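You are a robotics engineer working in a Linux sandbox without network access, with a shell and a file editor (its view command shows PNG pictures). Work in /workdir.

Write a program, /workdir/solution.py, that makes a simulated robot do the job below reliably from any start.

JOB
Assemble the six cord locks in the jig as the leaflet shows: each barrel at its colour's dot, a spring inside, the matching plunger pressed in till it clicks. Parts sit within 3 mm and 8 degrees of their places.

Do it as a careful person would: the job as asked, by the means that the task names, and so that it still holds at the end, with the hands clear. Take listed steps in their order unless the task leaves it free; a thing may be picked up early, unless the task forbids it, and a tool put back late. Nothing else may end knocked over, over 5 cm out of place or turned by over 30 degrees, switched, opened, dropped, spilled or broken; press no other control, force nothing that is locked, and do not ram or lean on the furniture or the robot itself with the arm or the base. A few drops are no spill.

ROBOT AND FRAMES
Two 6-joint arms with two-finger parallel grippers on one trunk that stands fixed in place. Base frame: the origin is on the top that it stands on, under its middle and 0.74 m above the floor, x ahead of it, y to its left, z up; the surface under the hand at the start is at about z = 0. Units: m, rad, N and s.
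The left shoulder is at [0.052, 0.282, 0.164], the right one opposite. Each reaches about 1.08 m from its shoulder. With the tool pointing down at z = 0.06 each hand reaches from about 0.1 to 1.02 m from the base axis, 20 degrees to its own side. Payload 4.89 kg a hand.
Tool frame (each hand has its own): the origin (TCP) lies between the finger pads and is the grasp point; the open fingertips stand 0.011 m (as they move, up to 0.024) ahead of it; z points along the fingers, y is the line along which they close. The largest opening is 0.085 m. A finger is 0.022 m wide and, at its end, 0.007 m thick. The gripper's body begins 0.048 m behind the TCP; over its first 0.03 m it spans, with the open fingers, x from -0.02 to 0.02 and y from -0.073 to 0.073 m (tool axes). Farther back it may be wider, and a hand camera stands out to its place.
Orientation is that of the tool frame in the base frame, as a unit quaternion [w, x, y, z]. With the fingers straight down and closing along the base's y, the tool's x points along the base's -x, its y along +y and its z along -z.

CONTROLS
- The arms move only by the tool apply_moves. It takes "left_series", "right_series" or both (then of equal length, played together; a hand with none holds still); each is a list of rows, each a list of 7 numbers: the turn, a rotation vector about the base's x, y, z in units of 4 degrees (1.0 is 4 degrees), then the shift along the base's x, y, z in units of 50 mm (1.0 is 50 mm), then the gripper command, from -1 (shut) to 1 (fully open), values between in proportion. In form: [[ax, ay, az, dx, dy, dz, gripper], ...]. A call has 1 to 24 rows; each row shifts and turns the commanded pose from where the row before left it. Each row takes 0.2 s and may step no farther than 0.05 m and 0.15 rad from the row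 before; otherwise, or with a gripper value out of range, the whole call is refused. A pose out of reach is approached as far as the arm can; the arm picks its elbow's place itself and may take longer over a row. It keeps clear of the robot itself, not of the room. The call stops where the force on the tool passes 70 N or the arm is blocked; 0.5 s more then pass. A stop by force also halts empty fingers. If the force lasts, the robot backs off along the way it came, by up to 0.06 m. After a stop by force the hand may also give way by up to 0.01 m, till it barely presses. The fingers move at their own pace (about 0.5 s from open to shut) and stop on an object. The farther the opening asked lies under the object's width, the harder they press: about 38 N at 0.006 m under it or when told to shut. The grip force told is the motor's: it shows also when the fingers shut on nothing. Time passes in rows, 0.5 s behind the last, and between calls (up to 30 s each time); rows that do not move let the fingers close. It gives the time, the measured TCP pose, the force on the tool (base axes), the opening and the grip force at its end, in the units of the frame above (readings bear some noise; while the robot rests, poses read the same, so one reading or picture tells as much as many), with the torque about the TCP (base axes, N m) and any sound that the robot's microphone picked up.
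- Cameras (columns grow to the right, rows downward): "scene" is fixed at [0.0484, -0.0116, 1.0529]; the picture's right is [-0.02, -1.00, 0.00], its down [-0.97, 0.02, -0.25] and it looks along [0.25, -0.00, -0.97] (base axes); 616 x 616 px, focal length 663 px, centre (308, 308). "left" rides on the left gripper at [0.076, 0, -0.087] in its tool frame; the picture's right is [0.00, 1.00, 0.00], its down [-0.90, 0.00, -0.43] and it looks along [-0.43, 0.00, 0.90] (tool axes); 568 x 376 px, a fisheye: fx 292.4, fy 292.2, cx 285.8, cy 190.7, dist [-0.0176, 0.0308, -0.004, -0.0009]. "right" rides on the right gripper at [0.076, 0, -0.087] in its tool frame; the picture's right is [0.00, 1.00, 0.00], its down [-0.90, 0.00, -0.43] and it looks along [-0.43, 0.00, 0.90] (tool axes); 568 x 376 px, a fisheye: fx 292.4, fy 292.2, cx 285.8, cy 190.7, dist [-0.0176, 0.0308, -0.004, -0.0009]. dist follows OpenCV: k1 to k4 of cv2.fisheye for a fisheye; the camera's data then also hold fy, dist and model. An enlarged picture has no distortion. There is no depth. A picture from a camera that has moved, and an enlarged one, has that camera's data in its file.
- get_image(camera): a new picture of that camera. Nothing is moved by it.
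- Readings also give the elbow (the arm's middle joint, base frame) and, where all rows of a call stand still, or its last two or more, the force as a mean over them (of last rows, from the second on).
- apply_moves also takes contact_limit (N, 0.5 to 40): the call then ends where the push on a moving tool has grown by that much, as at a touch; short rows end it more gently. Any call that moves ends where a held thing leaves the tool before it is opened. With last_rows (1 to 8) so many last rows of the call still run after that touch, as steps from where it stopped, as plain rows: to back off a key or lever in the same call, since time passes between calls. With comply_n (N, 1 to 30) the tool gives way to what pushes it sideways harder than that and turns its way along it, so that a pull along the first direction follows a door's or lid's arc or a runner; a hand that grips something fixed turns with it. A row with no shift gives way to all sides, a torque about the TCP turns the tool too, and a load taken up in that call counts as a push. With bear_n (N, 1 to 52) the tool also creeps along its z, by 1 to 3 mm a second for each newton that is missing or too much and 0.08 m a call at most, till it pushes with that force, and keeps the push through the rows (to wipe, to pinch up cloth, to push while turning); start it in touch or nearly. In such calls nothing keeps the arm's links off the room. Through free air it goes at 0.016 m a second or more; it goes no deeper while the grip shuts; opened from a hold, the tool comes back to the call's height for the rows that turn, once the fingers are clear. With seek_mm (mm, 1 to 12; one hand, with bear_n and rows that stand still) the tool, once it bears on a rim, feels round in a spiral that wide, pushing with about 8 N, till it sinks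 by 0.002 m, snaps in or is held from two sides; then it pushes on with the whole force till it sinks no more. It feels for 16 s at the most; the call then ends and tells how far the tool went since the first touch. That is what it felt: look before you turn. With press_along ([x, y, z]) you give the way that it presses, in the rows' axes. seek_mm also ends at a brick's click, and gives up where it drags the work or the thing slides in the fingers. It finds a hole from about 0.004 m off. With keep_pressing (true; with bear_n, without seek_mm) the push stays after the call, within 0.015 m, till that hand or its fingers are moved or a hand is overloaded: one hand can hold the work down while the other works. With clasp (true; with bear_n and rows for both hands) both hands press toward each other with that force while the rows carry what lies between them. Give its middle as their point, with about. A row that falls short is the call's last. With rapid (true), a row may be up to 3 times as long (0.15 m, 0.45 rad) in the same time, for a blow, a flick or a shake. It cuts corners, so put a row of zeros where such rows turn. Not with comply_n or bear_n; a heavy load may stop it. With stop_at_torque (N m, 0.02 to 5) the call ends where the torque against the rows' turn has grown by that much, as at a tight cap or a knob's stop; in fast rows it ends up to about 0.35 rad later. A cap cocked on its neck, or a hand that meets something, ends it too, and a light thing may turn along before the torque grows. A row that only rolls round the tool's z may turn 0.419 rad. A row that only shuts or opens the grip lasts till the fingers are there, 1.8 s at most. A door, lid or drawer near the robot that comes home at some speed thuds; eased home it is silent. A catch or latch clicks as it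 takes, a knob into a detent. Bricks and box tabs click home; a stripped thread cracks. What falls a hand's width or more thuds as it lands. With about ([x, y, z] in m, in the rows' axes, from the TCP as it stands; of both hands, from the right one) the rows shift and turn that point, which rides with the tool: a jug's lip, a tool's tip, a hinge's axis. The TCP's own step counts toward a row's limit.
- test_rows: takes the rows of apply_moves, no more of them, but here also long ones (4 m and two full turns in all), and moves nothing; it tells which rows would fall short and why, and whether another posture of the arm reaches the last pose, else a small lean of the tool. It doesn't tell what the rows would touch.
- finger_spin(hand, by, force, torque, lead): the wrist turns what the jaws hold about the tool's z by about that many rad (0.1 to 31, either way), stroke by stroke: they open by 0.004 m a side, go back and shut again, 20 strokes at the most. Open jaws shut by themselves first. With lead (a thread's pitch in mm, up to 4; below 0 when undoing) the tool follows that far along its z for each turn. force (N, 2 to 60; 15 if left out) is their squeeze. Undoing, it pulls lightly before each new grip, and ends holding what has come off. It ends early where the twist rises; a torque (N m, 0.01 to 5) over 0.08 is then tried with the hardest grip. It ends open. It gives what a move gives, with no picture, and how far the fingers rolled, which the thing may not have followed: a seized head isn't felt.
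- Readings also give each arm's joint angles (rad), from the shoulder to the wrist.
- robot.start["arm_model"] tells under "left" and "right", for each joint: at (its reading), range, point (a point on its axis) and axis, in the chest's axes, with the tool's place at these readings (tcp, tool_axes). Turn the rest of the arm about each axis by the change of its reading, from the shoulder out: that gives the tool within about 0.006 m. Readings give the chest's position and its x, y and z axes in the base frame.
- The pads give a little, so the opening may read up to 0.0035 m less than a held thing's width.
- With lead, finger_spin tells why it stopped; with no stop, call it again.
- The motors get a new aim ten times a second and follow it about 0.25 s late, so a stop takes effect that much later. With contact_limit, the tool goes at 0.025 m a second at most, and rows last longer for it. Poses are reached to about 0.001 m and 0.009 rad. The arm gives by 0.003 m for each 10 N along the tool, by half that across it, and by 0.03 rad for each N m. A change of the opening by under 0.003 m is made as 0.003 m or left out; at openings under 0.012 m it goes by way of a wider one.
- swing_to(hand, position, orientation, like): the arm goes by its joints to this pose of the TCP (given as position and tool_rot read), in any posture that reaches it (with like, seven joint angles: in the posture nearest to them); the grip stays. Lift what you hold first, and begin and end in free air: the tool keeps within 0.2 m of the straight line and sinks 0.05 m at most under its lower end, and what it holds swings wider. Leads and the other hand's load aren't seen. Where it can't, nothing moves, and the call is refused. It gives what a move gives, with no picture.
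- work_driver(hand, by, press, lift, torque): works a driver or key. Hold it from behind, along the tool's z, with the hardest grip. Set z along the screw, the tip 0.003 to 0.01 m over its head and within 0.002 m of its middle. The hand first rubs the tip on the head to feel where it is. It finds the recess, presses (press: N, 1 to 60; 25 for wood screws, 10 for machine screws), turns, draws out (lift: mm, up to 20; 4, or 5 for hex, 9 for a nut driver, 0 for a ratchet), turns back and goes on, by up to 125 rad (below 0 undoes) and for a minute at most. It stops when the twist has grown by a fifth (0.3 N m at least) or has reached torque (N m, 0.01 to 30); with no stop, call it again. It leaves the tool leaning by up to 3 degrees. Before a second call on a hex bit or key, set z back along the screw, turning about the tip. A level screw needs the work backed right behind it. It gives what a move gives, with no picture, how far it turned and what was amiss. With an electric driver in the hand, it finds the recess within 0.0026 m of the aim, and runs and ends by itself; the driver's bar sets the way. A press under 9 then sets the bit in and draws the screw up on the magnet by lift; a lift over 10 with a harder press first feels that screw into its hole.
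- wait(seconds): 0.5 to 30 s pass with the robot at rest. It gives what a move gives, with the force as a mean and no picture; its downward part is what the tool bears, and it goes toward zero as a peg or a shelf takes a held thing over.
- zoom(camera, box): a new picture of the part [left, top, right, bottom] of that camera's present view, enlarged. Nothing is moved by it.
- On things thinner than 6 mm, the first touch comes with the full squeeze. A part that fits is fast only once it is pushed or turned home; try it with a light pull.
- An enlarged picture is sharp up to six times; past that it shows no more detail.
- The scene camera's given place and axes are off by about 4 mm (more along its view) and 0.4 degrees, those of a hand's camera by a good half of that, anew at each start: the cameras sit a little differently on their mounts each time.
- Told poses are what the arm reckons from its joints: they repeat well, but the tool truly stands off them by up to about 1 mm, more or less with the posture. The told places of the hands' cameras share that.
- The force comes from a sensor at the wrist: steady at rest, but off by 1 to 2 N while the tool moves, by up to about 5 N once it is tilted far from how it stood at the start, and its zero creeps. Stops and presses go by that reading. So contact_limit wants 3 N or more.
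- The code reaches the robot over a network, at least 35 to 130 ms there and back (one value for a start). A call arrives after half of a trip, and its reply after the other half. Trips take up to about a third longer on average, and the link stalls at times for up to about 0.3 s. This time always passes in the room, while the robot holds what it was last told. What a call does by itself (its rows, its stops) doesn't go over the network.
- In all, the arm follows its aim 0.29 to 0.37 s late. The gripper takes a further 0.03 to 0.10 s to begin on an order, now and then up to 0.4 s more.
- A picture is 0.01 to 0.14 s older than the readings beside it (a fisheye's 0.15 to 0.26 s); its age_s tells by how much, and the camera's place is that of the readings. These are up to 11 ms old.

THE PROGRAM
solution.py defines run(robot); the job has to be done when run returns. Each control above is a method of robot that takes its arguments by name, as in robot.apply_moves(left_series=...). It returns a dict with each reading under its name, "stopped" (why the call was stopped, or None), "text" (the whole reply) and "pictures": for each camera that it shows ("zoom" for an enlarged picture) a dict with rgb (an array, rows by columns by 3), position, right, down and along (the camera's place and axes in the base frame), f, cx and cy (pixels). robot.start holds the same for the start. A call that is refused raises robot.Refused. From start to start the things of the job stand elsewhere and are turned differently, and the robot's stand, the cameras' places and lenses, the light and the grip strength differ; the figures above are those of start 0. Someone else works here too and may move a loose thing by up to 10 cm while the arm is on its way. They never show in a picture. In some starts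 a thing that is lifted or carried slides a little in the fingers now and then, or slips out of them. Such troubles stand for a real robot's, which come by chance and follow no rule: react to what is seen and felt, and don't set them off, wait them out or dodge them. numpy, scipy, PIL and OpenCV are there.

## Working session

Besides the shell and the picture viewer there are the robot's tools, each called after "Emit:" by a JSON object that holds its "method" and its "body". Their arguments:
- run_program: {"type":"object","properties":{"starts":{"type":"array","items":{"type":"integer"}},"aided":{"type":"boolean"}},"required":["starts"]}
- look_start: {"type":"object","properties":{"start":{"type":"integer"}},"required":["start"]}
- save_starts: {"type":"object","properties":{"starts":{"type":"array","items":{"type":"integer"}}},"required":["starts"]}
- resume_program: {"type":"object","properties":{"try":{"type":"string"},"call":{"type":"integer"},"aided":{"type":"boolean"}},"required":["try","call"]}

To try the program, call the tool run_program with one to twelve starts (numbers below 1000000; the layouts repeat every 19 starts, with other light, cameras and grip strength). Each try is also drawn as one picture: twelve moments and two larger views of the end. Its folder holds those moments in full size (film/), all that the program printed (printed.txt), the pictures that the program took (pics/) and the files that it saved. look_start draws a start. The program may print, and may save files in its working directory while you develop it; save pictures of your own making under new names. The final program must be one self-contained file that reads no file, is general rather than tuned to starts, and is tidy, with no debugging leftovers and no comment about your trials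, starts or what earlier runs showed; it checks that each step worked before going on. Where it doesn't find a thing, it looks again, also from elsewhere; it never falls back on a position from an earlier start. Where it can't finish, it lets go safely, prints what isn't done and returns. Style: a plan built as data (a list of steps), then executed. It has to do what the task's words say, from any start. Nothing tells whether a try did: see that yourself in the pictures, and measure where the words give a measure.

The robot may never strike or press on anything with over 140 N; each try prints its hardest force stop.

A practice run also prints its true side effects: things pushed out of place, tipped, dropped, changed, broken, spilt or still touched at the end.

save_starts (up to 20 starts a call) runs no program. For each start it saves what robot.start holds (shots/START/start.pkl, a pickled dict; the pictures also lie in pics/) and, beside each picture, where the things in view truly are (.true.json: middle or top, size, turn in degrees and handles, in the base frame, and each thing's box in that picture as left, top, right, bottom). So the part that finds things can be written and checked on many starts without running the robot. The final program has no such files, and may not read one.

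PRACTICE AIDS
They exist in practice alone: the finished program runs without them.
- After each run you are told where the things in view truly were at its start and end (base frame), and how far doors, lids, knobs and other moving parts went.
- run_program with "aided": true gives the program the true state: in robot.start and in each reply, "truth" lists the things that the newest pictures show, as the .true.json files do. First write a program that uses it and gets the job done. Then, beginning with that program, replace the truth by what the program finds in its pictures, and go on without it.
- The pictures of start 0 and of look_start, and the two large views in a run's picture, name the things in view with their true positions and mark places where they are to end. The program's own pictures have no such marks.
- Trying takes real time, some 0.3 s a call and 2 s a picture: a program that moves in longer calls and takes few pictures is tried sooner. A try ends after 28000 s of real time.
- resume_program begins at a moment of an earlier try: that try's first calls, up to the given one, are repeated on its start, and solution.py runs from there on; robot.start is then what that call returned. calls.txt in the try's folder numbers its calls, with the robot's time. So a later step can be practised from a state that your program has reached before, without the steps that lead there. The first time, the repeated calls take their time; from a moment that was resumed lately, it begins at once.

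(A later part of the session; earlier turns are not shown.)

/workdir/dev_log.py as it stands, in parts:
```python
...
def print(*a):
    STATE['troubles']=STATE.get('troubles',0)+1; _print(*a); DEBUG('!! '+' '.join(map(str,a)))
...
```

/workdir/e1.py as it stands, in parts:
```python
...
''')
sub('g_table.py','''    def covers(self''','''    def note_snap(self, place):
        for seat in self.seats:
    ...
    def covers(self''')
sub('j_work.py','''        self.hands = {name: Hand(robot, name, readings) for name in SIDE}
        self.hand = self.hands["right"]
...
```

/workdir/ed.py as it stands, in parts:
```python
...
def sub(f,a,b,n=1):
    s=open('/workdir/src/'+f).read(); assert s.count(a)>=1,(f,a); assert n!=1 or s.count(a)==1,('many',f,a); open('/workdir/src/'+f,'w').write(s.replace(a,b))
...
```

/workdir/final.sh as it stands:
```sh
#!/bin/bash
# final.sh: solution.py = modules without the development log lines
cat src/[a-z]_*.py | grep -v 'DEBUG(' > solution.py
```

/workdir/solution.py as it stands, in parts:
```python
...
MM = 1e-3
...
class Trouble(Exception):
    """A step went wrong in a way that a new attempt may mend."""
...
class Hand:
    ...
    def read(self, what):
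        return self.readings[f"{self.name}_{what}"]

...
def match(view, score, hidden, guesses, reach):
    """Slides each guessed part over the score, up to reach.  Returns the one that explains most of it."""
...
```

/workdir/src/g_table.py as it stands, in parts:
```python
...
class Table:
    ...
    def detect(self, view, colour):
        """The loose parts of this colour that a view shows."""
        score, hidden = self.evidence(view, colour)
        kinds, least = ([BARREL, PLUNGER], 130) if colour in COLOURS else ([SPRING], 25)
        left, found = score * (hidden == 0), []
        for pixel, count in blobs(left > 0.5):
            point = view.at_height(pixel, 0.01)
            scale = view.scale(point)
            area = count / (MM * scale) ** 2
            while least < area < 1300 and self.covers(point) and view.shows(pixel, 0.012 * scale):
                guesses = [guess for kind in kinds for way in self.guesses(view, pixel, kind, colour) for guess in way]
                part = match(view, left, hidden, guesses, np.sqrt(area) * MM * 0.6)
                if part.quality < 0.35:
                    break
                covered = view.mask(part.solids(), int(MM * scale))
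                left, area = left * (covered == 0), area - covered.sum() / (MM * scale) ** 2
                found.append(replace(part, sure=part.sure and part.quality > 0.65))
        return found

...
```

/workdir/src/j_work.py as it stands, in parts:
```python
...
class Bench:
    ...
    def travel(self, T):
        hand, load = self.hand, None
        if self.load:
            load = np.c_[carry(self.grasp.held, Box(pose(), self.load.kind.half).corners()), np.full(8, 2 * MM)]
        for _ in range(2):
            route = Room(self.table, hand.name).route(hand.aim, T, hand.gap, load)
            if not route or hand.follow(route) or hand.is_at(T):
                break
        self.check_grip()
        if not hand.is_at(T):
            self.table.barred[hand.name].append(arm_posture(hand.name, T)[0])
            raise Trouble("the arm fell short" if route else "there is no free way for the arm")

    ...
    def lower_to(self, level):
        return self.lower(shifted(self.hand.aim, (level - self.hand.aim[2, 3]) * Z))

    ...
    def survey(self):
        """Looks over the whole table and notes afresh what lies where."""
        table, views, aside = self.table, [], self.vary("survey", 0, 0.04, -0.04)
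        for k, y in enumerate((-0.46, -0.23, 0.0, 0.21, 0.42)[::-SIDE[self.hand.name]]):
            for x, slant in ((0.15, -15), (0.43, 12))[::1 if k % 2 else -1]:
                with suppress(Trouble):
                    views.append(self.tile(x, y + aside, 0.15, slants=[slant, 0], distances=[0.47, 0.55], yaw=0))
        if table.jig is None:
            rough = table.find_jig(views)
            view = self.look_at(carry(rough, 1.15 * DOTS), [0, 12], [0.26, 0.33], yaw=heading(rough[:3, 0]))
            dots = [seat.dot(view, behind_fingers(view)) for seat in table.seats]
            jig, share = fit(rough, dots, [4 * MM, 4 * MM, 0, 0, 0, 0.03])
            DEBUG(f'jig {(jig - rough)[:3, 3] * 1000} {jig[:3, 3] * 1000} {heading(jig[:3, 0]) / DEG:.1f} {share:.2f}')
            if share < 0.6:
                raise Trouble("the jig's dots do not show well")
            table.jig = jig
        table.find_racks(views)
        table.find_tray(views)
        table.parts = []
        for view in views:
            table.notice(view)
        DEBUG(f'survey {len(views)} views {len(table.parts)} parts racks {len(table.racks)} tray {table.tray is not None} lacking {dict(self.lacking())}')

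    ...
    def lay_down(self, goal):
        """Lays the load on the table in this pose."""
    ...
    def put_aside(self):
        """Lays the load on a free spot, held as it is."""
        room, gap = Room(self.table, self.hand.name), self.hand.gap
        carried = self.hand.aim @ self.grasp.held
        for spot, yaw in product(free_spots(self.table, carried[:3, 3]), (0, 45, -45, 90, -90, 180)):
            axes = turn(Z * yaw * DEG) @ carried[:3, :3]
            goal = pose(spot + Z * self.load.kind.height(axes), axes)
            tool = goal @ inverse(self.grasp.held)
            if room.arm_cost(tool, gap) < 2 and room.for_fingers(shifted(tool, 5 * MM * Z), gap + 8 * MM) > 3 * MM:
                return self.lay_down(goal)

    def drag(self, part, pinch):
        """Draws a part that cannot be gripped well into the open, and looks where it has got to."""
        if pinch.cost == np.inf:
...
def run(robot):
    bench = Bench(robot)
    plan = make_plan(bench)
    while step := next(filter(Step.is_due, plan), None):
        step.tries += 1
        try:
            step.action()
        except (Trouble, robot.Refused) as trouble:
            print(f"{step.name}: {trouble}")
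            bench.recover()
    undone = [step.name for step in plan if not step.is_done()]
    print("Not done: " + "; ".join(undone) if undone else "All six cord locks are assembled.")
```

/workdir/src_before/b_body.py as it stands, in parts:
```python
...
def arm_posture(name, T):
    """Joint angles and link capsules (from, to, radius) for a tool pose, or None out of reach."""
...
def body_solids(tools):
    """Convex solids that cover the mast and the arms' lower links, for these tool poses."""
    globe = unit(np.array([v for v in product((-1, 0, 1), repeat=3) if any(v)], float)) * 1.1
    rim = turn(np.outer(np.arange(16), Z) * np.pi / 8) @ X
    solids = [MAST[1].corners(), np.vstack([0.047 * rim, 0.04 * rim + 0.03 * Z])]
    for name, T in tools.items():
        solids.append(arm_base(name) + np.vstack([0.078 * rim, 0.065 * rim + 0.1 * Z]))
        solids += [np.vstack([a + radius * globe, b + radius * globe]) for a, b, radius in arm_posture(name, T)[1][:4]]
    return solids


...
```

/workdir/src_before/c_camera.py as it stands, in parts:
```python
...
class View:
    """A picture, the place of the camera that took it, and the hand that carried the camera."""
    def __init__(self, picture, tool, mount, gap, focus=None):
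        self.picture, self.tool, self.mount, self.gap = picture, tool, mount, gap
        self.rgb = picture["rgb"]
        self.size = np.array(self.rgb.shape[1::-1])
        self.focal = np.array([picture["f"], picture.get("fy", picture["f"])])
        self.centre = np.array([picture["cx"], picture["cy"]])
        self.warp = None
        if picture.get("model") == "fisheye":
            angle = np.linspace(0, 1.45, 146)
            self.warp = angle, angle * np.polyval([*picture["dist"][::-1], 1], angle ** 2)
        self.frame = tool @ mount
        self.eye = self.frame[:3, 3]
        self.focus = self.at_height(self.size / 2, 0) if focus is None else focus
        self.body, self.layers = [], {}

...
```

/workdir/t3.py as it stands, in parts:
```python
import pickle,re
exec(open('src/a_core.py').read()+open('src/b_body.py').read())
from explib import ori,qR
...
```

```bash
cd /workdir && python3 - <<'E'
from ed import *
sub('g_table.py','''                part = match(view, left, hidden, guesses, np.sqrt(area) * MM * 0.6)
                if part.quality < 0.35:''','''                part = guesses and match(view, left, hidden, guesses, np.sqrt(area) * MM * 0.6)
                if not part or part.quality < 0.35:''')
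sub('b_body.py','''        solids += [np.vstack([a + radius * globe, b + radius * globe]) for a, b, radius in arm_posture(name, T)[1][:4]]''',
'''        if posture := arm_posture(name, T):
            solids += [np.vstack([a + radius * globe, b + radius * globe]) for a, b, radius in posture[1][:4]]''')
J='j_work.py'
sub(J,'''            self.table.barred[hand.name].append(arm_posture(hand.name, T)[0])
''','''            if posture := arm_posture(hand.name, T):
                self.table.barred[hand.name].append(posture[0])
''')
sub(J,'''        with suppress(Trouble):
            if self.load:
                self.put_aside()
        with suppress(Trouble):
            if self.load:
                self.lower_to(0)
''','''        for set_down in (self.put_aside, partial(self.lower_to, 0)):
            if self.load:
                with suppress(Trouble, self.hand.robot.Refused):
                    set_down()
''')
sub(J,'''        except (Trouble, robot.Refused) as trouble:
''','''        except Exception as trouble:    # whatever went wrong, the hand is made safe before the next attempt
''')
sub(J,'''        return self.lay_down(goal)

    def drag''','''        return self.lay_down(goal)
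        raise Trouble("there is no place to lay it down")

    def drag''')
E
./final.sh; cat > t_static.py <<'E'
import ast,builtins,re,collections,symtable
src=open('solution.py').read(); tree=ast.parse(src)
words=collections.Counter(re.findall(r'[A-Za-z_]\w*',src))
top=set()
for n in tree.body:
    if isinstance(n,(ast.FunctionDef,ast.ClassDef)): top.add(n.name)
    elif isinstance(n,(ast.Import,ast.ImportFrom)): top|={(a.asname or a.name) for a in n.names}
    elif isinstance(n,ast.Assign): top|={x.id for t in n.targets for x in ast.walk(t) if isinstance(x,ast.Name)}
print('unused top',[n for n in top if words[n]<2])
print('unused methods',[n.name for n in ast.walk(tree) if isinstance(n,ast.FunctionDef) and words[n.name]<2])
def walk(t):
    for s in t.get_symbols():
        if s.is_global() and s.is_referenced() and s.get_name() not in top and not hasattr(builtins,s.get_name()): print('undefined',t.get_name(),s.get_name())
    for c in t.get_children(): walk(c)
walk(symtable.symtable(src,'s','exec'))
for f in ast.walk(tree):
    if isinstance(f,ast.FunctionDef):
        st={x.id for x in ast.walk(f) if isinstance(x,ast.Name) and isinstance(x.ctx,ast.Store)}|{a.arg for a in f.args.args}
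        ld={x.id for x in ast.walk(f) if isinstance(x,ast.Name) and isinstance(x.ctx,ast.Load)}
        if st-ld-{'_','self'}: print('unused local',f.name,st-ld-{'_','self'})
at=collections.Counter((x.attr,type(x.ctx).__name__) for x in ast.walk(tree) if isinstance(x,ast.Attribute))
print('attrs never read',[a for a,c in at if c=='Store' and (a,'Load') not in at])
print(max(map(len,src.split('\n'))), 'DEBUG' in src, 'open(' in src, 'truth' in src)
E
python3 t_static.py; grep -n "#" solution.py | grep -v "^[0-9]*:# ---" | cut -c1-140; grep -n -A9 "def put_aside" solution.py | tail -3; sed -n '/def put_aside/,/def drag/p' solution.py | tail -6
```

```text
unused top []
unused methods ['__str__']
undefined top k
undefined top x
undefined top y
undefined top z
attrs never read ['picture']
120 False False False
359:        self.adrift = False     # after a push, the commanded pose is not known till the next free move
391:                # The robot takes three decimals; what is rounded off goes into the next row.
581:            # Blur makes a whole outline seem a little wider or narrower; that says nothing of its distance.
643:    rests: list         # the ways in which it can rest on a flat top
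644:    racked: float       # the height of its middle in its tray or rack
645:    seated: float       # and in the jig
646:    handle: tuple       # the stretch of its axis that the pads should hold
647:    drops: tuple        # how far above its seat it may be let go
648:    mouth: float        # the height of the rim that it goes through
855:        self.barred = {name: deque(maxlen=4) for name in SIDE}      # joint angles that an arm did not get to
1339:            # The pads roll the part till it lies square between them.  A spring has no top or side of its own.
1346:        # An oval that is gripped by its narrow sides may twist, and a standing one need not be.
1459:            # A part that stands on its head is tipped so far that it settles on its side.
1526:        self.failed = []            # tool poses at which a grasp went wrong
1527:        self.empty = []             # places where a part seemed to be and was not
1528:        self.given_up = Counter()   # parts that a whole search did not find
1531:    # -- moving and looking
1595:    # -- finding things
1731:    # -- handling parts
1856:    # -- the steps of the plan
1937:            # A seated part cannot give way to the first pad that meets it, so the jaws close in small steps.
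2009:        except Exception as trouble:    # whatever went wrong, the hand is made safe before the next attempt
1828-            tool = goal @ inverse(self.grasp.held)
1829-            if room.arm_cost(tool, gap) < 2 and room.for_fingers(shifted(tool, 5 * MM * Z), gap + 8 * MM) > 3 * MM:
1830-                return self.lay_down(goal)
            tool = goal @ inverse(self.grasp.held)
            if room.arm_cost(tool, gap) < 2 and room.for_fingers(shifted(tool, 5 * MM * Z), gap + 8 * MM) > 3 * MM:
                return self.lay_down(goal)
        raise Trouble("there is no place to lay it down")

    def drag(self, part, pinch):
```

```bash
cd /workdir && python3 - <<'E'
from ed import *
sub('c_camera.py','self.picture, self.tool, self.mount, self.gap = picture, tool, mount, gap','self.tool, self.mount, self.gap = tool, mount, gap')
E
cat > /tmp/patch.txt <<'E'
_vinit=View.__init__
def _vnew(self,picture,*a,**k): _vinit(self,picture,*a,**k); self.picture=picture
View.__init__=_vnew
E
cat /tmp/patch.txt >> dev_log.py; cat /tmp/patch.txt >> off.py
./final.sh && python3 t_static.py | tail -2 && python3 -c "import solution; print(solution.run)" && python3 t_reg.py src && cmp /tmp/reg_src.txt /tmp/reg_src_before.txt && echo same; cp solution.py final_v1.py; md5sum solution.py
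```

```text
attrs never read []
120 False False False
<function run at 0x7f0fd9784ae0>
64
same
698301537f954cdd6366f52541057095  solution.py
```

Emit:
{"method": "run_program", "body": {"starts": [200,201,202,203,204,205,206,207,208,209,210,211]}}

```text
start 200: the program ran to its end; ended at 823 s after 640 calls; force stops 0; side effects: none; picture: runs/044_start200/film.png
truly, at the start (base frame, m): red barrel middle [0.278, 0.257, 0.018], turned -83.0 degrees; small spring middle [0.214, 0.136, 0.008], turned 92.0 degrees; red barrel middle [0.235, 0.303, 0.018], turned -105.0 degrees; blue barrel middle [0.232, 0.213, 0.018], turned -88.0 degrees; small spring middle [0.254, -0.179, 0.008], turned 108.0 degrees; blue barrel middle [0.279, 0.302, 0.018], turned -71.0 degrees; yellow barrel middle [0.233, 0.258, 0.018], turned -97.0 degrees; small spring middle [0.233, -0.234, 0.008], turned 64.0 degrees; yellow barrel middle [0.277, 0.212, 0.018], turned -80.0 degrees; small spring middle [0.118, -0.158, 0.008], turned -35.0 degrees; red plunger middle [0.217, -0.374, 0.017], turned -85.0 degrees; red plunger middle [0.265, -0.415, 0.017], turned -85.0 degrees; blue plunger middle [0.367, -0.175, 0.007], turned -14.0 degrees; blue plunger middle [0.262, -0.37, 0.017], turned -85.0 degrees; yellow plunger middle [0.22, -0.419, 0.017], turned -85.0 degrees; yellow plunger middle [0.384, -0.349, 0.007], turned 73.0 degrees
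truly, at the end (base frame, m): red barrel middle [0.295, -0.013, 0.026], turned -90.0 degrees; red barrel middle [0.295, 0.033, 0.026], turned -93.0 degrees; blue barrel middle [0.295, -0.103, 0.026], turned -90.0 degrees; blue barrel middle [0.295, -0.057, 0.026], turned -93.0 degrees; yellow barrel middle [0.295, -0.147, 0.026], turned -93.0 degrees; yellow barrel middle [0.295, -0.192, 0.026], turned -90.0 degrees; red plunger middle [0.295, 0.033, 0.042], turned 88.0 degrees; red plunger middle [0.295, -0.013, 0.042], turned -90.0 degrees; blue plunger middle [0.295, -0.057, 0.042], turned 90.0 degrees; blue plunger middle [0.295, -0.103, 0.042], turned -90.0 degrees; yellow plunger middle [0.295, -0.192, 0.042], turned 90.0 degrees; yellow plunger middle [0.295, -0.147, 0.042], turned 88.0 degrees
set the plunger in seat 2: it is not in the fingers
set the plunger in seat 6: it is not in the fingers
All six cord locks are assembled.

start 201: the program ran to its end; ended at 819 s after 568 calls; force stops 0; side effects: none; picture: runs/044_start201/film.png
truly, at the start (base frame, m): red barrel middle [0.251, 0.304, 0.018], turned -94.0 degrees; small spring middle [0.245, 0.06, 0.008], turned 66.0 degrees; red barrel middle [0.216, 0.357, 0.018], turned -116.0 degrees; small spring middle [0.233, 0.007, 0.008], turned 78.0 degrees; blue barrel middle [0.198, 0.269, 0.018], turned -99.0 degrees; blue barrel middle [0.26, 0.348, 0.018], turned -82.0 degrees; small spring middle [0.142, 0.009, 0.008], turned -172.0 degrees; yellow barrel middle [0.207, 0.313, 0.018], turned -108.0 degrees; small spring middle [0.228, -0.15, 0.008], turned 53.0 degrees; yellow barrel middle [0.242, 0.26, 0.018], turned -91.0 degrees; red plunger middle [0.173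, -0.261, 0.017], turned -90.0 degrees; red plunger middle [0.247, -0.382, 0.007], turned 28.0 degrees; blue plunger middle [0.286, -0.268, 0.007], turned -88.0 degrees; blue plunger middle [0.218, -0.261, 0.017], turned -90.0 degrees; yellow plunger middle [0.173, -0.306, 0.017], turned -90.0 degrees; yellow plunger middle [0.339, -0.212, 0.007], turned -44.0 degrees
truly, at the end (base frame, m): red barrel middle [0.295, 0.083, 0.026], turned -92.0 degrees; red barrel middle [0.295, 0.038, 0.026], turned 90.0 degrees; blue barrel middle [0.295, -0.007, 0.026], turned -87.0 degrees; blue barrel middle [0.295, -0.052, 0.026], turned -89.0 degrees; yellow barrel middle [0.295, -0.142, 0.026], turned 90.0 degrees; yellow barrel middle [0.295, -0.098, 0.026], turned -91.0 degrees; red plunger middle [0.295, 0.038, 0.042], turned -91.0 degrees; red plunger middle [0.295, 0.083, 0.042], turned 88.0 degrees; blue plunger middle [0.295, -0.007, 0.042], turned 91.0 degrees; blue plunger middle [0.295, -0.052, 0.042], turned -91.0 degrees; yellow plunger middle [0.295, -0.142, 0.042], turned -90.0 degrees; yellow plunger middle [0.295, -0.098, 0.042], turned -91.0 degrees
All six cord locks are assembled.

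start 202: the program ran to its end; ended at 967 s after 696 calls; force stops 0; side effects: none; picture: runs/044_start202/film.png
truly, at the start (base frame, m): red barrel middle [0.268, 0.324, 0.018], turned -83.0 degrees; small spring middle [0.177, 0.158, 0.008], turned 32.0 degrees; red barrel middle [0.223, 0.369, 0.018], turned -105.0 degrees; small spring middle [0.183, 0.089, 0.008], turned 138.0 degrees; blue barrel middle [0.222, 0.28, 0.018], turned -88.0 degrees; small spring middle [0.093, 0.0, 0.008], turned -70.0 degrees; blue barrel middle [0.268, 0.369, 0.018], turned -71.0 degrees; small spring middle [0.188, -0.009, 0.008], turned 12.0 degrees; yellow barrel middle [0.223, 0.325, 0.018], turned -97.0 degrees; small spring middle [0.152, -0.142, 0.008], turned -60.0 degrees; yellow barrel middle [0.267, 0.279, 0.018], turned -80.0 degrees; small spring middle [0.278, -0.022, 0.008], turned 164.0 degrees; red plunger middle [0.117, -0.243, 0.017], turned -119.0 degrees; red plunger middle [0.325, -0.398, 0.007], turned 164.0 degrees; blue plunger middle [0.311, -0.063, 0.007], turned 112.0 degrees; blue plunger middle [0.25, -0.321, 0.007], turned -151.0 degrees
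truly, at the end (base frame, m): red barrel middle [0.245, 0.088, 0.026], turned -90.0 degrees; red barrel middle [0.245, 0.132, 0.026], turned 91.0 degrees; blue barrel middle [0.245, -0.002, 0.026], turned 91.0 degrees; blue barrel middle [0.245, 0.043, 0.026], turned -91.0 degrees; yellow barrel middle [0.245, -0.093, 0.026], turned 90.0 degrees; yellow barrel middle [0.245, -0.047, 0.026], turned -92.0 degrees; red plunger middle [0.245, 0.088, 0.042], turned 89.0 degrees; red plunger middle [0.245, 0.132, 0.042], turned -90.0 degrees; blue plunger middle [0.245, 0.043, 0.042], turned -90.0 degrees; blue plunger middle [0.245, -0.002, 0.042], turned -88.0 degrees; yellow plunger middle [0.245, -0.093, 0.042], turned -91.0 degrees; yellow plunger middle [0.245, -0.047, 0.042], turned 88.0 degrees
set the plunger in seat 2: it does not sit in its seat
All six cord locks are assembled.

start 203: the program ran to its end; ended at 855 s after 639 calls; force stops 0; side effects: none; picture: runs/044_start203/film.png
truly, at the start (base frame, m): red barrel middle [0.273, 0.236, 0.018], turned -112.0 degrees; small spring middle [0.224, 0.114, 0.008], turned 53.0 degrees; red barrel middle [0.257, 0.297, 0.018], turned -134.0 degrees; small spring middle [0.415, 0.069, 0.008], turned -161.0 degrees; blue barrel middle [0.212, 0.22, 0.018], turned -117.0 degrees; small spring middle [0.205, -0.017, 0.008], turned 109.0 degrees; blue barrel middle [0.296, 0.274, 0.018], turned -100.0 degrees; small spring middle [0.166, -0.164, 0.008], turned 57.0 degrees; yellow barrel middle [0.234, 0.258, 0.018], turned -126.0 degrees; small spring middle [0.179, -0.104, 0.008], turned 108.0 degrees; yellow barrel middle [0.251, 0.197, 0.018], turned -109.0 degrees; small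 spring middle [0.287, -0.198, 0.008], turned -149.0 degrees; red plunger middle [0.217, -0.356, 0.017], turned -80.0 degrees; red plunger middle [0.525, -0.386, 0.007], turned 66.0 degrees; blue plunger middle [0.269, -0.24, 0.007], turned -151.0 degrees; blue plunger middle [0.336, -0.35, 0.007], turned 139.0 degrees
truly, at the end (base frame, m): red barrel middle [0.345, 0.038, 0.026], turned 86.0 degrees; red barrel middle [0.345, 0.083, 0.026], turned -91.0 degrees; blue barrel middle [0.345, -0.007, 0.026], turned -88.0 degrees; blue barrel middle [0.345, -0.052, 0.026], turned 90.0 degrees; yellow barrel middle [0.345, -0.097, 0.026], turned -88.0 degrees; yellow barrel middle [0.345, -0.142, 0.026], turned 91.0 degrees; red plunger middle [0.345, 0.083, 0.042], turned 89.0 degrees; red plunger middle [0.345, 0.038, 0.042], turned 87.0 degrees; blue plunger middle [0.345, -0.007, 0.042], turned 89.0 degrees; blue plunger middle [0.345, -0.052, 0.042], turned 90.0 degrees; yellow plunger middle [0.345, -0.142, 0.042], turned 91.0 degrees; yellow plunger middle [0.345, -0.097, 0.042], turned 90.0 degrees
set the plunger in seat 5: the fingers met something 8 mm too early
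All six cord locks are assembled.

start 204: the program ran to its end; ended at 894 s after 653 calls; force stops 0; side effects: none; picture: runs/044_start204/film.png
truly, at the start (base frame, m): red barrel middle [0.25, 0.383, 0.018], turned -106.0 degrees; small spring middle [0.212, 0.179, 0.017], turned -89.0 degrees; red barrel middle [0.228, 0.443, 0.018], turned -128.0 degrees; blue barrel middle [0.19, 0.361, 0.018], turned -111.0 degrees; small spring middle [0.148, -0.016, 0.008], turned -90.0 degrees; blue barrel middle [0.269, 0.424, 0.018], turned -94.0 degrees; yellow barrel middle [0.209, 0.402, 0.018], turned -120.0 degrees; small spring middle [0.167, 0.062, 0.008], turned -49.0 degrees; yellow barrel middle [0.231, 0.342, 0.018], turned -103.0 degrees; red plunger middle [0.108, -0.125, 0.007], turned 129.0 degrees; red plunger middle [0.308, -0.265, 0.017], turned -90.0 degrees; blue plunger middle [0.239, -0.073, 0.007], turned 131.0 degrees; blue plunger middle [0.394, -0.069, 0.007], turned 145.0 degrees; yellow plunger middle [0.143, -0.161, 0.007], turned 14.0 degrees; yellow plunger middle [0.4, 0.011, 0.007], turned -14.0 degrees; leaflet middle [0.542, 0.069, 0.133], turned -92.0 degrees
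truly, at the end (base frame, m): red barrel middle [0.295, 0.137, 0.026], turned -90.0 degrees; red barrel middle [0.295, 0.182, 0.026], turned -92.0 degrees; blue barrel middle [0.295, 0.093, 0.026], turned 87.0 degrees; blue barrel middle [0.295, 0.048, 0.026], turned -94.0 degrees; yellow barrel middle [0.295, 0.003, 0.026], turned 89.0 degrees; yellow barrel middle [0.295, -0.043, 0.026], turned -93.0 degrees; red plunger middle [0.295, 0.182, 0.042], turned -91.0 degrees; red plunger middle [0.295, 0.137, 0.042], turned -90.0 degrees; blue plunger middle [0.295, 0.093, 0.042], turned 90.0 degrees; blue plunger middle [0.295, 0.048, 0.042], turned 87.0 degrees; yellow plunger middle [0.295, 0.003, 0.042], turned 89.0 degrees; yellow plunger middle [0.295, -0.043, 0.042], turned -92.0 degrees
All six cord locks are assembled.

start 205: the program ran to its end; ended at 945 s after 658 calls; force stops 0; side effects: none; picture: runs/044_start205/film.png
truly, at the start (base frame, m): red barrel middle [0.396, 0.375, 0.018], turned -87.0 degrees; small spring middle [0.156, 0.174, 0.008], turned 178.0 degrees; red barrel middle [0.355, 0.424, 0.018], turned -109.0 degrees; small spring middle [0.136, 0.009, 0.008], turned -89.0 degrees; blue barrel middle [0.348, 0.334, 0.018], turned -92.0 degrees; small spring middle [0.294, 0.135, 0.008], turned -37.0 degrees; blue barrel middle [0.4, 0.42, 0.018], turned -75.0 degrees; small spring middle [0.14, 0.071, 0.008], turned 54.0 degrees; yellow barrel middle [0.351, 0.379, 0.018], turned -101.0 degrees; small spring middle [0.18, -0.061, 0.008], turned -161.0 degrees; yellow barrel middle [0.393, 0.33, 0.018], turned -84.0 degrees; small spring middle [0.114, 0.061, 0.008], turned 16.0 degrees; red plunger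 middle [0.259, -0.231, 0.017], turned -98.0 degrees; red plunger middle [0.518, -0.207, 0.007], turned -112.0 degrees; blue plunger middle [0.322, -0.092, 0.008], turned 76.0 degrees; blue plunger middle [0.454, -0.214, 0.007], turned 164.0 degrees
truly, at the end (base frame, m): red barrel middle [0.345, 0.182, 0.026], turned 88.0 degrees; red barrel middle [0.345, 0.137, 0.026], turned 89.0 degrees; blue barrel middle [0.345, 0.093, 0.026], turned 88.0 degrees; blue barrel middle [0.345, 0.047, 0.026], turned -94.0 degrees; yellow barrel middle [0.345, -0.043, 0.026], turned 90.0 degrees; yellow barrel middle [0.345, 0.002, 0.026], turned -92.0 degrees; red plunger middle [0.345, 0.137, 0.042], turned -92.0 degrees; red plunger middle [0.345, 0.182, 0.042], turned 90.0 degrees; blue plunger middle [0.345, 0.093, 0.042], turned 90.0 degrees; blue plunger middle [0.345, 0.047, 0.042], turned 87.0 degrees; yellow plunger middle [0.345, -0.043, 0.042], turned -90.0 degrees; yellow plunger middle [0.345, 0.002, 0.042], turned 90.0 degrees
set the plunger in seat 3: the blue plunger cannot be gripped where it lies
All six cord locks are assembled.

start 206: the program ran to its end; ended at 1350 s after 983 calls; force stops 0; side effects: none; picture: runs/044_start206/film.png
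truly, at the start (base frame, m): red barrel middle [0.339, 0.281, 0.018], turned -53.0 degrees; small spring middle [0.13, -0.048, 0.008], turned -109.0 degrees; red barrel middle [0.278, 0.299, 0.018], turned -75.0 degrees; small spring middle [0.176, 0.108, 0.008], turned -155.0 degrees; blue barrel middle [0.321, 0.22, 0.018], turned -58.0 degrees; small spring middle [0.393, -0.036, 0.008], turned 105.0 degrees; blue barrel middle [0.317, 0.32, 0.018], turned -41.0 degrees; small spring middle [0.272, -0.178, 0.008], turned -28.0 degrees; yellow barrel middle [0.299, 0.259, 0.018], turned -67.0 degrees; small spring middle [0.224, -0.199, 0.008], turned 44.0 degrees; yellow barrel middle [0.36, 0.241, 0.018], turned -50.0 degrees; small spring middle [0.204, -0.141, 0.008], turned -106.0 degrees; red plunger middle [0.249, -0.386, 0.007], turned -53.0 degrees; red plunger middle [0.402, -0.438, 0.007], turned 23.0 degrees; blue plunger middle [0.306, -0.262, 0.017], turned -113.0 degrees; blue plunger middle [0.492, -0.347, 0.007], turned -36.0 degrees
truly, at the end (base frame, m): red barrel middle [0.345, 0.038, 0.026], turned 90.0 degrees; red barrel middle [0.345, 0.083, 0.026], turned -86.0 degrees; blue barrel middle [0.345, -0.052, 0.026], turned -92.0 degrees; blue barrel middle [0.345, -0.007, 0.026], turned 88.0 degrees; yellow barrel middle [0.345, -0.097, 0.026], turned 92.0 degrees; yellow barrel middle [0.345, -0.142, 0.026], turned 92.0 degrees; red plunger middle [0.345, 0.038, 0.042], turned -89.0 degrees; red plunger middle [0.345, 0.083, 0.042], turned 93.0 degrees; blue plunger middle [0.345, -0.052, 0.042], turned -89.0 degrees; blue plunger middle [0.345, -0.007, 0.042], turned -92.0 degrees; yellow plunger middle [0.345, -0.097, 0.042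], turned 92.0 degrees; yellow plunger middle [0.345, -0.142, 0.042], turned 90.0 degrees
set the barrel in seat 2: it is not in the fingers
set the barrel in seat 3: the blue barrel is no longer there
set the barrel in seat 3: it is not in the fingers
set the spring in seat 1: it is not in the fingers
All six cord locks are assembled.

start 207: the program ran to its end; ended at 729 s after 523 calls; force stops 0; side effects: none; picture: runs/044_start207/film.png
truly, at the start (base frame, m): red barrel middle [0.267, 0.322, 0.018], turned -82.0 degrees; red barrel middle [0.222, 0.367, 0.018], turned -104.0 degrees; blue barrel middle [0.222, 0.277, 0.018], turned -87.0 degrees; blue barrel middle [0.267, 0.367, 0.018], turned -70.0 degrees; small spring middle [0.201, 0.186, 0.008], turned 102.0 degrees; yellow barrel middle [0.222, 0.322, 0.018], turned -96.0 degrees; small spring middle [0.331, 0.032, 0.008], turned 39.0 degrees; yellow barrel middle [0.267, 0.277, 0.018], turned -79.0 degrees; red plunger middle [0.202, -0.321, 0.017], turned -63.0 degrees; red plunger middle [0.262, -0.341, 0.017], turned -63.0 degrees; blue plunger middle [0.183, -0.126, 0.007], turned 76.0 degrees; blue plunger middle [0.242, -0.301, 0.017], turned -63.0 degrees; yellow plunger middle [0.222, -0.361, 0.017], turned -63.0 degrees; yellow plunger middle [0.394, -0.167, 0.007], turned 161.0 degrees; leaflet middle [0.512, 0.135, 0.133], turned -77.0 degrees; barrel tray middle [0.244, 0.322, 0.006], turned -90.0 degrees
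truly, at the end (base frame, m): red barrel middle [0.295, 0.132, 0.026], turned -90.0 degrees; red barrel middle [0.295, 0.087, 0.026], turned 91.0 degrees; blue barrel middle [0.295, -0.003, 0.026], turned 90.0 degrees; blue barrel middle [0.295, 0.043, 0.026], turned 91.0 degrees; yellow barrel middle [0.295, -0.093, 0.026], turned 90.0 degrees; yellow barrel middle [0.295, -0.047, 0.026], turned -89.0 degrees; red plunger middle [0.202, -0.321, 0.017], turned -63.0 degrees; red plunger middle [0.295, 0.087, 0.042], turned -90.0 degrees; blue plunger middle [0.295, 0.043, 0.042], turned 91.0 degrees; blue plunger middle [0.295, -0.003, 0.042], turned -90.0 degrees; yellow plunger middle [0.295, -0.093, 0.042], turned 90.0 degrees; yellow plunger middle [0.295, -0.047, 0.042], turned 91.0 degrees; plunger holder middle [0.222, -0.311, 0.008], turned -63.0 degrees; spring holder middle [0.195, 0.02, 0.007], turned -90.0 degrees
for the arm
check the lock in seat 4: there is no free way for the arm
check the lock in seat 4: there is no free way for the arm
check the lock in seat 4: there is no free way for the arm
check the lock in seat 4: there is no free way for the arm
check the lock in seat 4: there is no free way for the arm
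check the lock in seat 4: there is no free way for the arm
check the lock in seat 4: there is no free way for the arm
check the lock in seat 4: there is no free way for the arm
check the lock in seat 5: there is no free way for the arm
check the lock in seat 5: there is no free way for the arm
check the lock in seat 5: there is no free way for the arm
check the lock in seat 5: there is no free way for the arm
check the lock in seat 5: there is no free way for the arm
check the lock in seat 5: there is no free way for the arm
check the lock in seat 5: there is no free way for the arm
check the lock in seat 5: there is no free way for the arm
check the lock in seat 5: there is no free way for the arm
check the lock in seat 5: there is no free way for the arm
check the lock in seat 5: there is no free way for the arm
check the lock in seat 5: there is no free way for the arm
check the lock in seat 5: there is no free way for the arm
check the lock in seat 5: there is no free way for the arm
check the lock in seat 5: there is no free way for the arm
check the lock in seat 5: there is no free way for the arm
clear the hands: there is no free way for the arm
clear the hands: there is no free way for the arm
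clear the hands: there is no free way for the arm
clear the hands: there is no free way for the arm
clear the hands: there is no free way for the arm
clear the hands: there is no free way for the arm
clear the hands: there is no free way for the arm
clear the hands: there is no free way for the arm
clear the hands: there is no free way for the arm
clear the hands: there is no free way for the arm
clear the hands: there is no free way for the arm
clear the hands: there is no free way for the arm
clear the hands: there is no free way for the arm
clear the hands: there is no free way for the arm
clear the hands: there is no free way for the arm
clear the hands: there is no free way for the arm
Not done: set the plunger in seat 6; straighten the plunger in seat 6; press the plunger in seat 6; check the lock in seat 1; check the lock in seat 2; check the lock in seat 3; check the lock in seat 4; check the lock in seat 5; check the lock in seat 6; clear the hands

start 208: the program ran to its end; ended at 1055 s after 769 calls; force stops 0; side effects: none; picture: runs/044_start208/film.png
truly, at the start (base frame, m): red barrel middle [0.281, 0.386, 0.018], turned -117.0 degrees; small spring middle [0.192, 0.14, 0.008], turned 113.0 degrees; red barrel middle [0.27, 0.449, 0.018], turned -139.0 degrees; small spring middle [0.227, 0.169, 0.008], turned 161.0 degrees; blue barrel middle [0.219, 0.375, 0.018], turned -122.0 degrees; small spring middle [0.167, 0.043, 0.008], turned -64.0 degrees; blue barrel middle [0.307, 0.423, 0.018], turned -105.0 degrees; small spring middle [0.18, 0.096, 0.008], turned -140.0 degrees; yellow barrel middle [0.244, 0.412, 0.018], turned -131.0 degrees; small spring middle [0.262, -0.028, 0.017], turned -87.0 degrees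; yellow barrel middle [0.256, 0.349, 0.018], turned -114.0 degrees; small spring middle [0.206, -0.068, 0.008], turned -160.0 degrees; red plunger middle [0.312, -0.22, 0.017], turned -90.0 degrees; red plunger middle [0.457, -0.249, 0.007], turned 100.0 degrees; blue plunger middle [0.225, -0.149, 0.007], turned -132.0 degrees; blue plunger middle [0.398, -0.153, 0.007], turned -179.0 degrees
truly, at the end (base frame, m): red barrel middle [0.345, 0.182, 0.026], turned -92.0 degrees; red barrel middle [0.345, 0.137, 0.026], turned 92.0 degrees; blue barrel middle [0.345, 0.093, 0.026], turned 92.0 degrees; blue barrel middle [0.345, 0.048, 0.026], turned 91.0 degrees; yellow barrel middle [0.345, 0.003, 0.026], turned -94.0 degrees; yellow barrel middle [0.345, -0.042, 0.026], turned -88.0 degrees; red plunger middle [0.345, 0.137, 0.042], turned -91.0 degrees; red plunger middle [0.345, 0.182, 0.042], turned 89.0 degrees; blue plunger middle [0.345, 0.093, 0.042], turned 92.0 degrees; blue plunger middle [0.345, 0.048, 0.042], turned 91.0 degrees; yellow plunger middle [0.345, -0.042, 0.042], turned 90.0 degrees; yellow plunger middle [0.345, 0.003, 0.042], turned 89.0 degrees
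set the barrel in seat 2: the yellow barrel is no longer there
set the spring in seat 2: it is not in the fingers
All six cord locks are assembled.

start 209: the program ran to its end; ended at 821 s after 627 calls; force stops 0; side effects: none; picture: runs/044_start209/film.png
truly, at the start (base frame, m): red barrel middle [0.256, 0.249, 0.018], turned -50.0 degrees; red barrel middle [0.194, 0.263, 0.018], turned -72.0 degrees; blue barrel middle [0.242, 0.187, 0.018], turned -55.0 degrees; blue barrel middle [0.232, 0.287, 0.018], turned -38.0 degrees; yellow barrel middle [0.218, 0.225, 0.018], turned -64.0 degrees; small spring middle [0.149, -0.192, 0.008], turned -96.0 degrees; yellow barrel middle [0.28, 0.211, 0.018], turned -47.0 degrees; small spring middle [0.252, -0.215, 0.008], turned -161.0 degrees; red plunger middle [0.234, -0.277, 0.007], turned 139.0 degrees; red plunger middle [0.527, -0.317, 0.007], turned 27.0 degrees; blue plunger middle [0.312, -0.275, 0.017], turned -90.0 degrees; blue plunger middle [0.357, -0.32, 0.017], turned -90.0 degrees; yellow plunger middle [0.243, -0.333, 0.007], turned 93.0 degrees; yellow plunger middle [0.358, -0.197, 0.009], turned 115.0 degrees; leaflet middle [0.575, 0.025, 0.133], turned -90.0 degrees; plunger holder middle [0.335, -0.32, 0.008], turned -90.0 degrees
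truly, at the end (base frame, m): red barrel middle [0.345, 0.038, 0.026], turned -86.0 degrees; red barrel middle [0.345, 0.083, 0.026], turned -93.0 degrees; blue barrel middle [0.345, -0.007, 0.026], turned 90.0 degrees; blue barrel middle [0.345, -0.052, 0.026], turned 90.0 degrees; yellow barrel middle [0.345, -0.097, 0.026], turned -88.0 degrees; yellow barrel middle [0.345, -0.142, 0.026], turned 92.0 degrees; red plunger middle [0.345, 0.038, 0.042], turned 93.0 degrees; red plunger middle [0.345, 0.083, 0.042], turned -93.0 degrees; blue plunger middle [0.345, -0.052, 0.042], turned -90.0 degrees; blue plunger middle [0.345, -0.007, 0.042], turned -91.0 degrees; yellow plunger middle [0.345, -0.097, 0.042], turned 91.0 degrees; yellow plunger middle [0.345, -0.142, 0.042], turned 92.0 degrees
All six cord locks are assembled.

start 210: the program ran to its end; ended at 735 s after 561 calls; force stops 0; side effects: none; picture: runs/044_start210/film.png
truly, at the start (base frame, m): red barrel middle [0.23, 0.21, 0.018], turned -103.0 degrees; small spring middle [0.233, 0.035, 0.008], turned 88.0 degrees; red barrel middle [0.204, 0.268, 0.018], turned -125.0 degrees; blue barrel middle [0.172, 0.184, 0.018], turned -108.0 degrees; small spring middle [0.237, -0.031, 0.008], turned 109.0 degrees; blue barrel middle [0.246, 0.252, 0.018], turned -91.0 degrees; small spring middle [0.242, 0.067, 0.008], turned 47.0 degrees; yellow barrel middle [0.188, 0.226, 0.018], turned -117.0 degrees; yellow barrel middle [0.214, 0.168, 0.018], turned -100.0 degrees; small spring middle [0.148, -0.149, 0.008], turned 70.0 degrees; red plunger middle [0.181, -0.276, 0.017], turned -105.0 degrees; red plunger middle [0.319, -0.506, 0.007], turned 137.0 degrees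; blue plunger middle [0.193, -0.233, 0.017], turned -105.0 degrees; blue plunger middle [0.36, -0.222, 0.007], turned -58.0 degrees; yellow plunger middle [0.17, -0.32, 0.017], turned -105.0 degrees; yellow plunger middle [0.503, -0.24, 0.007], turned -16.0 degrees
truly, at the end (base frame, m): red barrel middle [0.295, 0.083, 0.026], turned 88.0 degrees; red barrel middle [0.295, 0.038, 0.026], turned 90.0 degrees; blue barrel middle [0.295, -0.008, 0.026], turned -90.0 degrees; blue barrel middle [0.295, -0.052, 0.026], turned -89.0 degrees; yellow barrel middle [0.295, -0.142, 0.026], turned -87.0 degrees; yellow barrel middle [0.295, -0.097, 0.026], turned -92.0 degrees; red plunger middle [0.295, 0.038, 0.042], turned -89.0 degrees; red plunger middle [0.295, 0.083, 0.042], turned -90.0 degrees; blue plunger middle [0.295, -0.052, 0.042], turned -90.0 degrees; blue plunger middle [0.295, -0.008, 0.042], turned 90.0 degrees; yellow plunger middle [0.295, -0.142, 0.042], turned -89.0 degrees; yellow plunger middle [0.295, -0.097, 0.042], turned 88.0 degrees
All six cord locks are assembled.

start 211: the program ran to its end; ended at 894 s after 614 calls; force stops 0; side effects: none; picture: runs/044_start211/film.png
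truly, at the start (base frame, m): red barrel middle [0.258, 0.403, 0.018], turned -110.0 degrees; small spring middle [0.257, 0.276, 0.008], turned -112.0 degrees; red barrel middle [0.239, 0.463, 0.018], turned -132.0 degrees; small spring middle [0.363, 0.147, 0.008], turned 11.0 degrees; blue barrel middle [0.198, 0.384, 0.018], turned -115.0 degrees; blue barrel middle [0.279, 0.442, 0.018], turned -98.0 degrees; small spring middle [0.166, 0.043, 0.008], turned -46.0 degrees; yellow barrel middle [0.218, 0.423, 0.018], turned -124.0 degrees; small spring middle [0.134, -0.012, 0.008], turned -77.0 degrees; yellow barrel middle [0.237, 0.363, 0.018], turned -107.0 degrees; red plunger middle [0.195, -0.185, 0.017], turned -74.0 degrees; red plunger middle [0.406, -0.259, 0.007], turned -113.0 degrees; blue plunger middle [0.182, -0.142, 0.017], turned -74.0 degrees; blue plunger middle [0.344, -0.042, 0.007], turned -109.0 degrees; yellow plunger middle [0.208, -0.228, 0.017], turned -74.0 degrees; yellow plunger middle [0.194, -0.04, 0.007], turned 0.0 degrees
truly, at the end (base frame, m): red barrel middle [0.295, 0.232, 0.026], turned -90.0 degrees; red barrel middle [0.295, 0.187, 0.026], turned 91.0 degrees; blue barrel middle [0.295, 0.142, 0.026], turned -94.0 degrees; blue barrel middle [0.295, 0.097, 0.026], turned -91.0 degrees; yellow barrel middle [0.295, 0.052, 0.026], turned 91.0 degrees; yellow barrel middle [0.295, 0.008, 0.026], turned -90.0 degrees; red plunger middle [0.295, 0.187, 0.042], turned 89.0 degrees; red plunger middle [0.295, 0.232, 0.042], turned -93.0 degrees; blue plunger middle [0.295, 0.097, 0.042], turned -91.0 degrees; blue plunger middle [0.295, 0.142, 0.042], turned 87.0 degrees; yellow plunger middle [0.295, 0.008, 0.042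], turned 90.0 degrees; yellow plunger middle [0.295, 0.052, 0.042], turned 91.0 degrees
set the barrel in seat 4: the blue barrel is no longer there
All six cord locks are assembled.
```

```bash
cd /workdir; uniq -c runs/044_start207/printed.txt | head -8 | cut -c1-150; tail -22 runs/044_start207/calls.txt | tr '\n' ';'; ls runs/044_start207/pics | tail -6
```

```text
      1 set the plunger in seat 6: the fingers met something 15 mm too early
     15 set the plunger in seat 6: there is no free way for the arm
     16 check the lock in seat 1: there is no free way for the arm
     16 check the lock in seat 2: there is no free way for the arm
     16 check the lock in seat 3: there is no free way for the arm
     16 check the lock in seat 4: there is no free way for the arm
     16 check the lock in seat 5: there is no free way for the arm
     16 clear the hands: there is no free way for the arm
502 699.8 s wait;503 699.9 s zoom;504 701.2 s apply_moves;505 702.5 s apply_moves;506 704.7 s apply_moves;507 705.9 s wait;508 708.2 s apply_moves;509 710.5 s apply_moves;510 711.5 s apply_moves;511 712.5 s wait;512 713.8 s apply_moves;513 717.6 s apply_moves;514 718.7 s wait;515 718.8 s zoom;516 720.0 s apply_moves;517 721.1 s wait;518 723.8 s apply_moves;519 724.9 s wait;520 725.8 s apply_moves;521 726.7 s apply_moves;522 727.8 s wait;523 729.2 s apply_moves;544_zoom.json
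544_zoom.png
552_zoom.json
552_zoom.png
564_zoom.json
564_zoom.png
```

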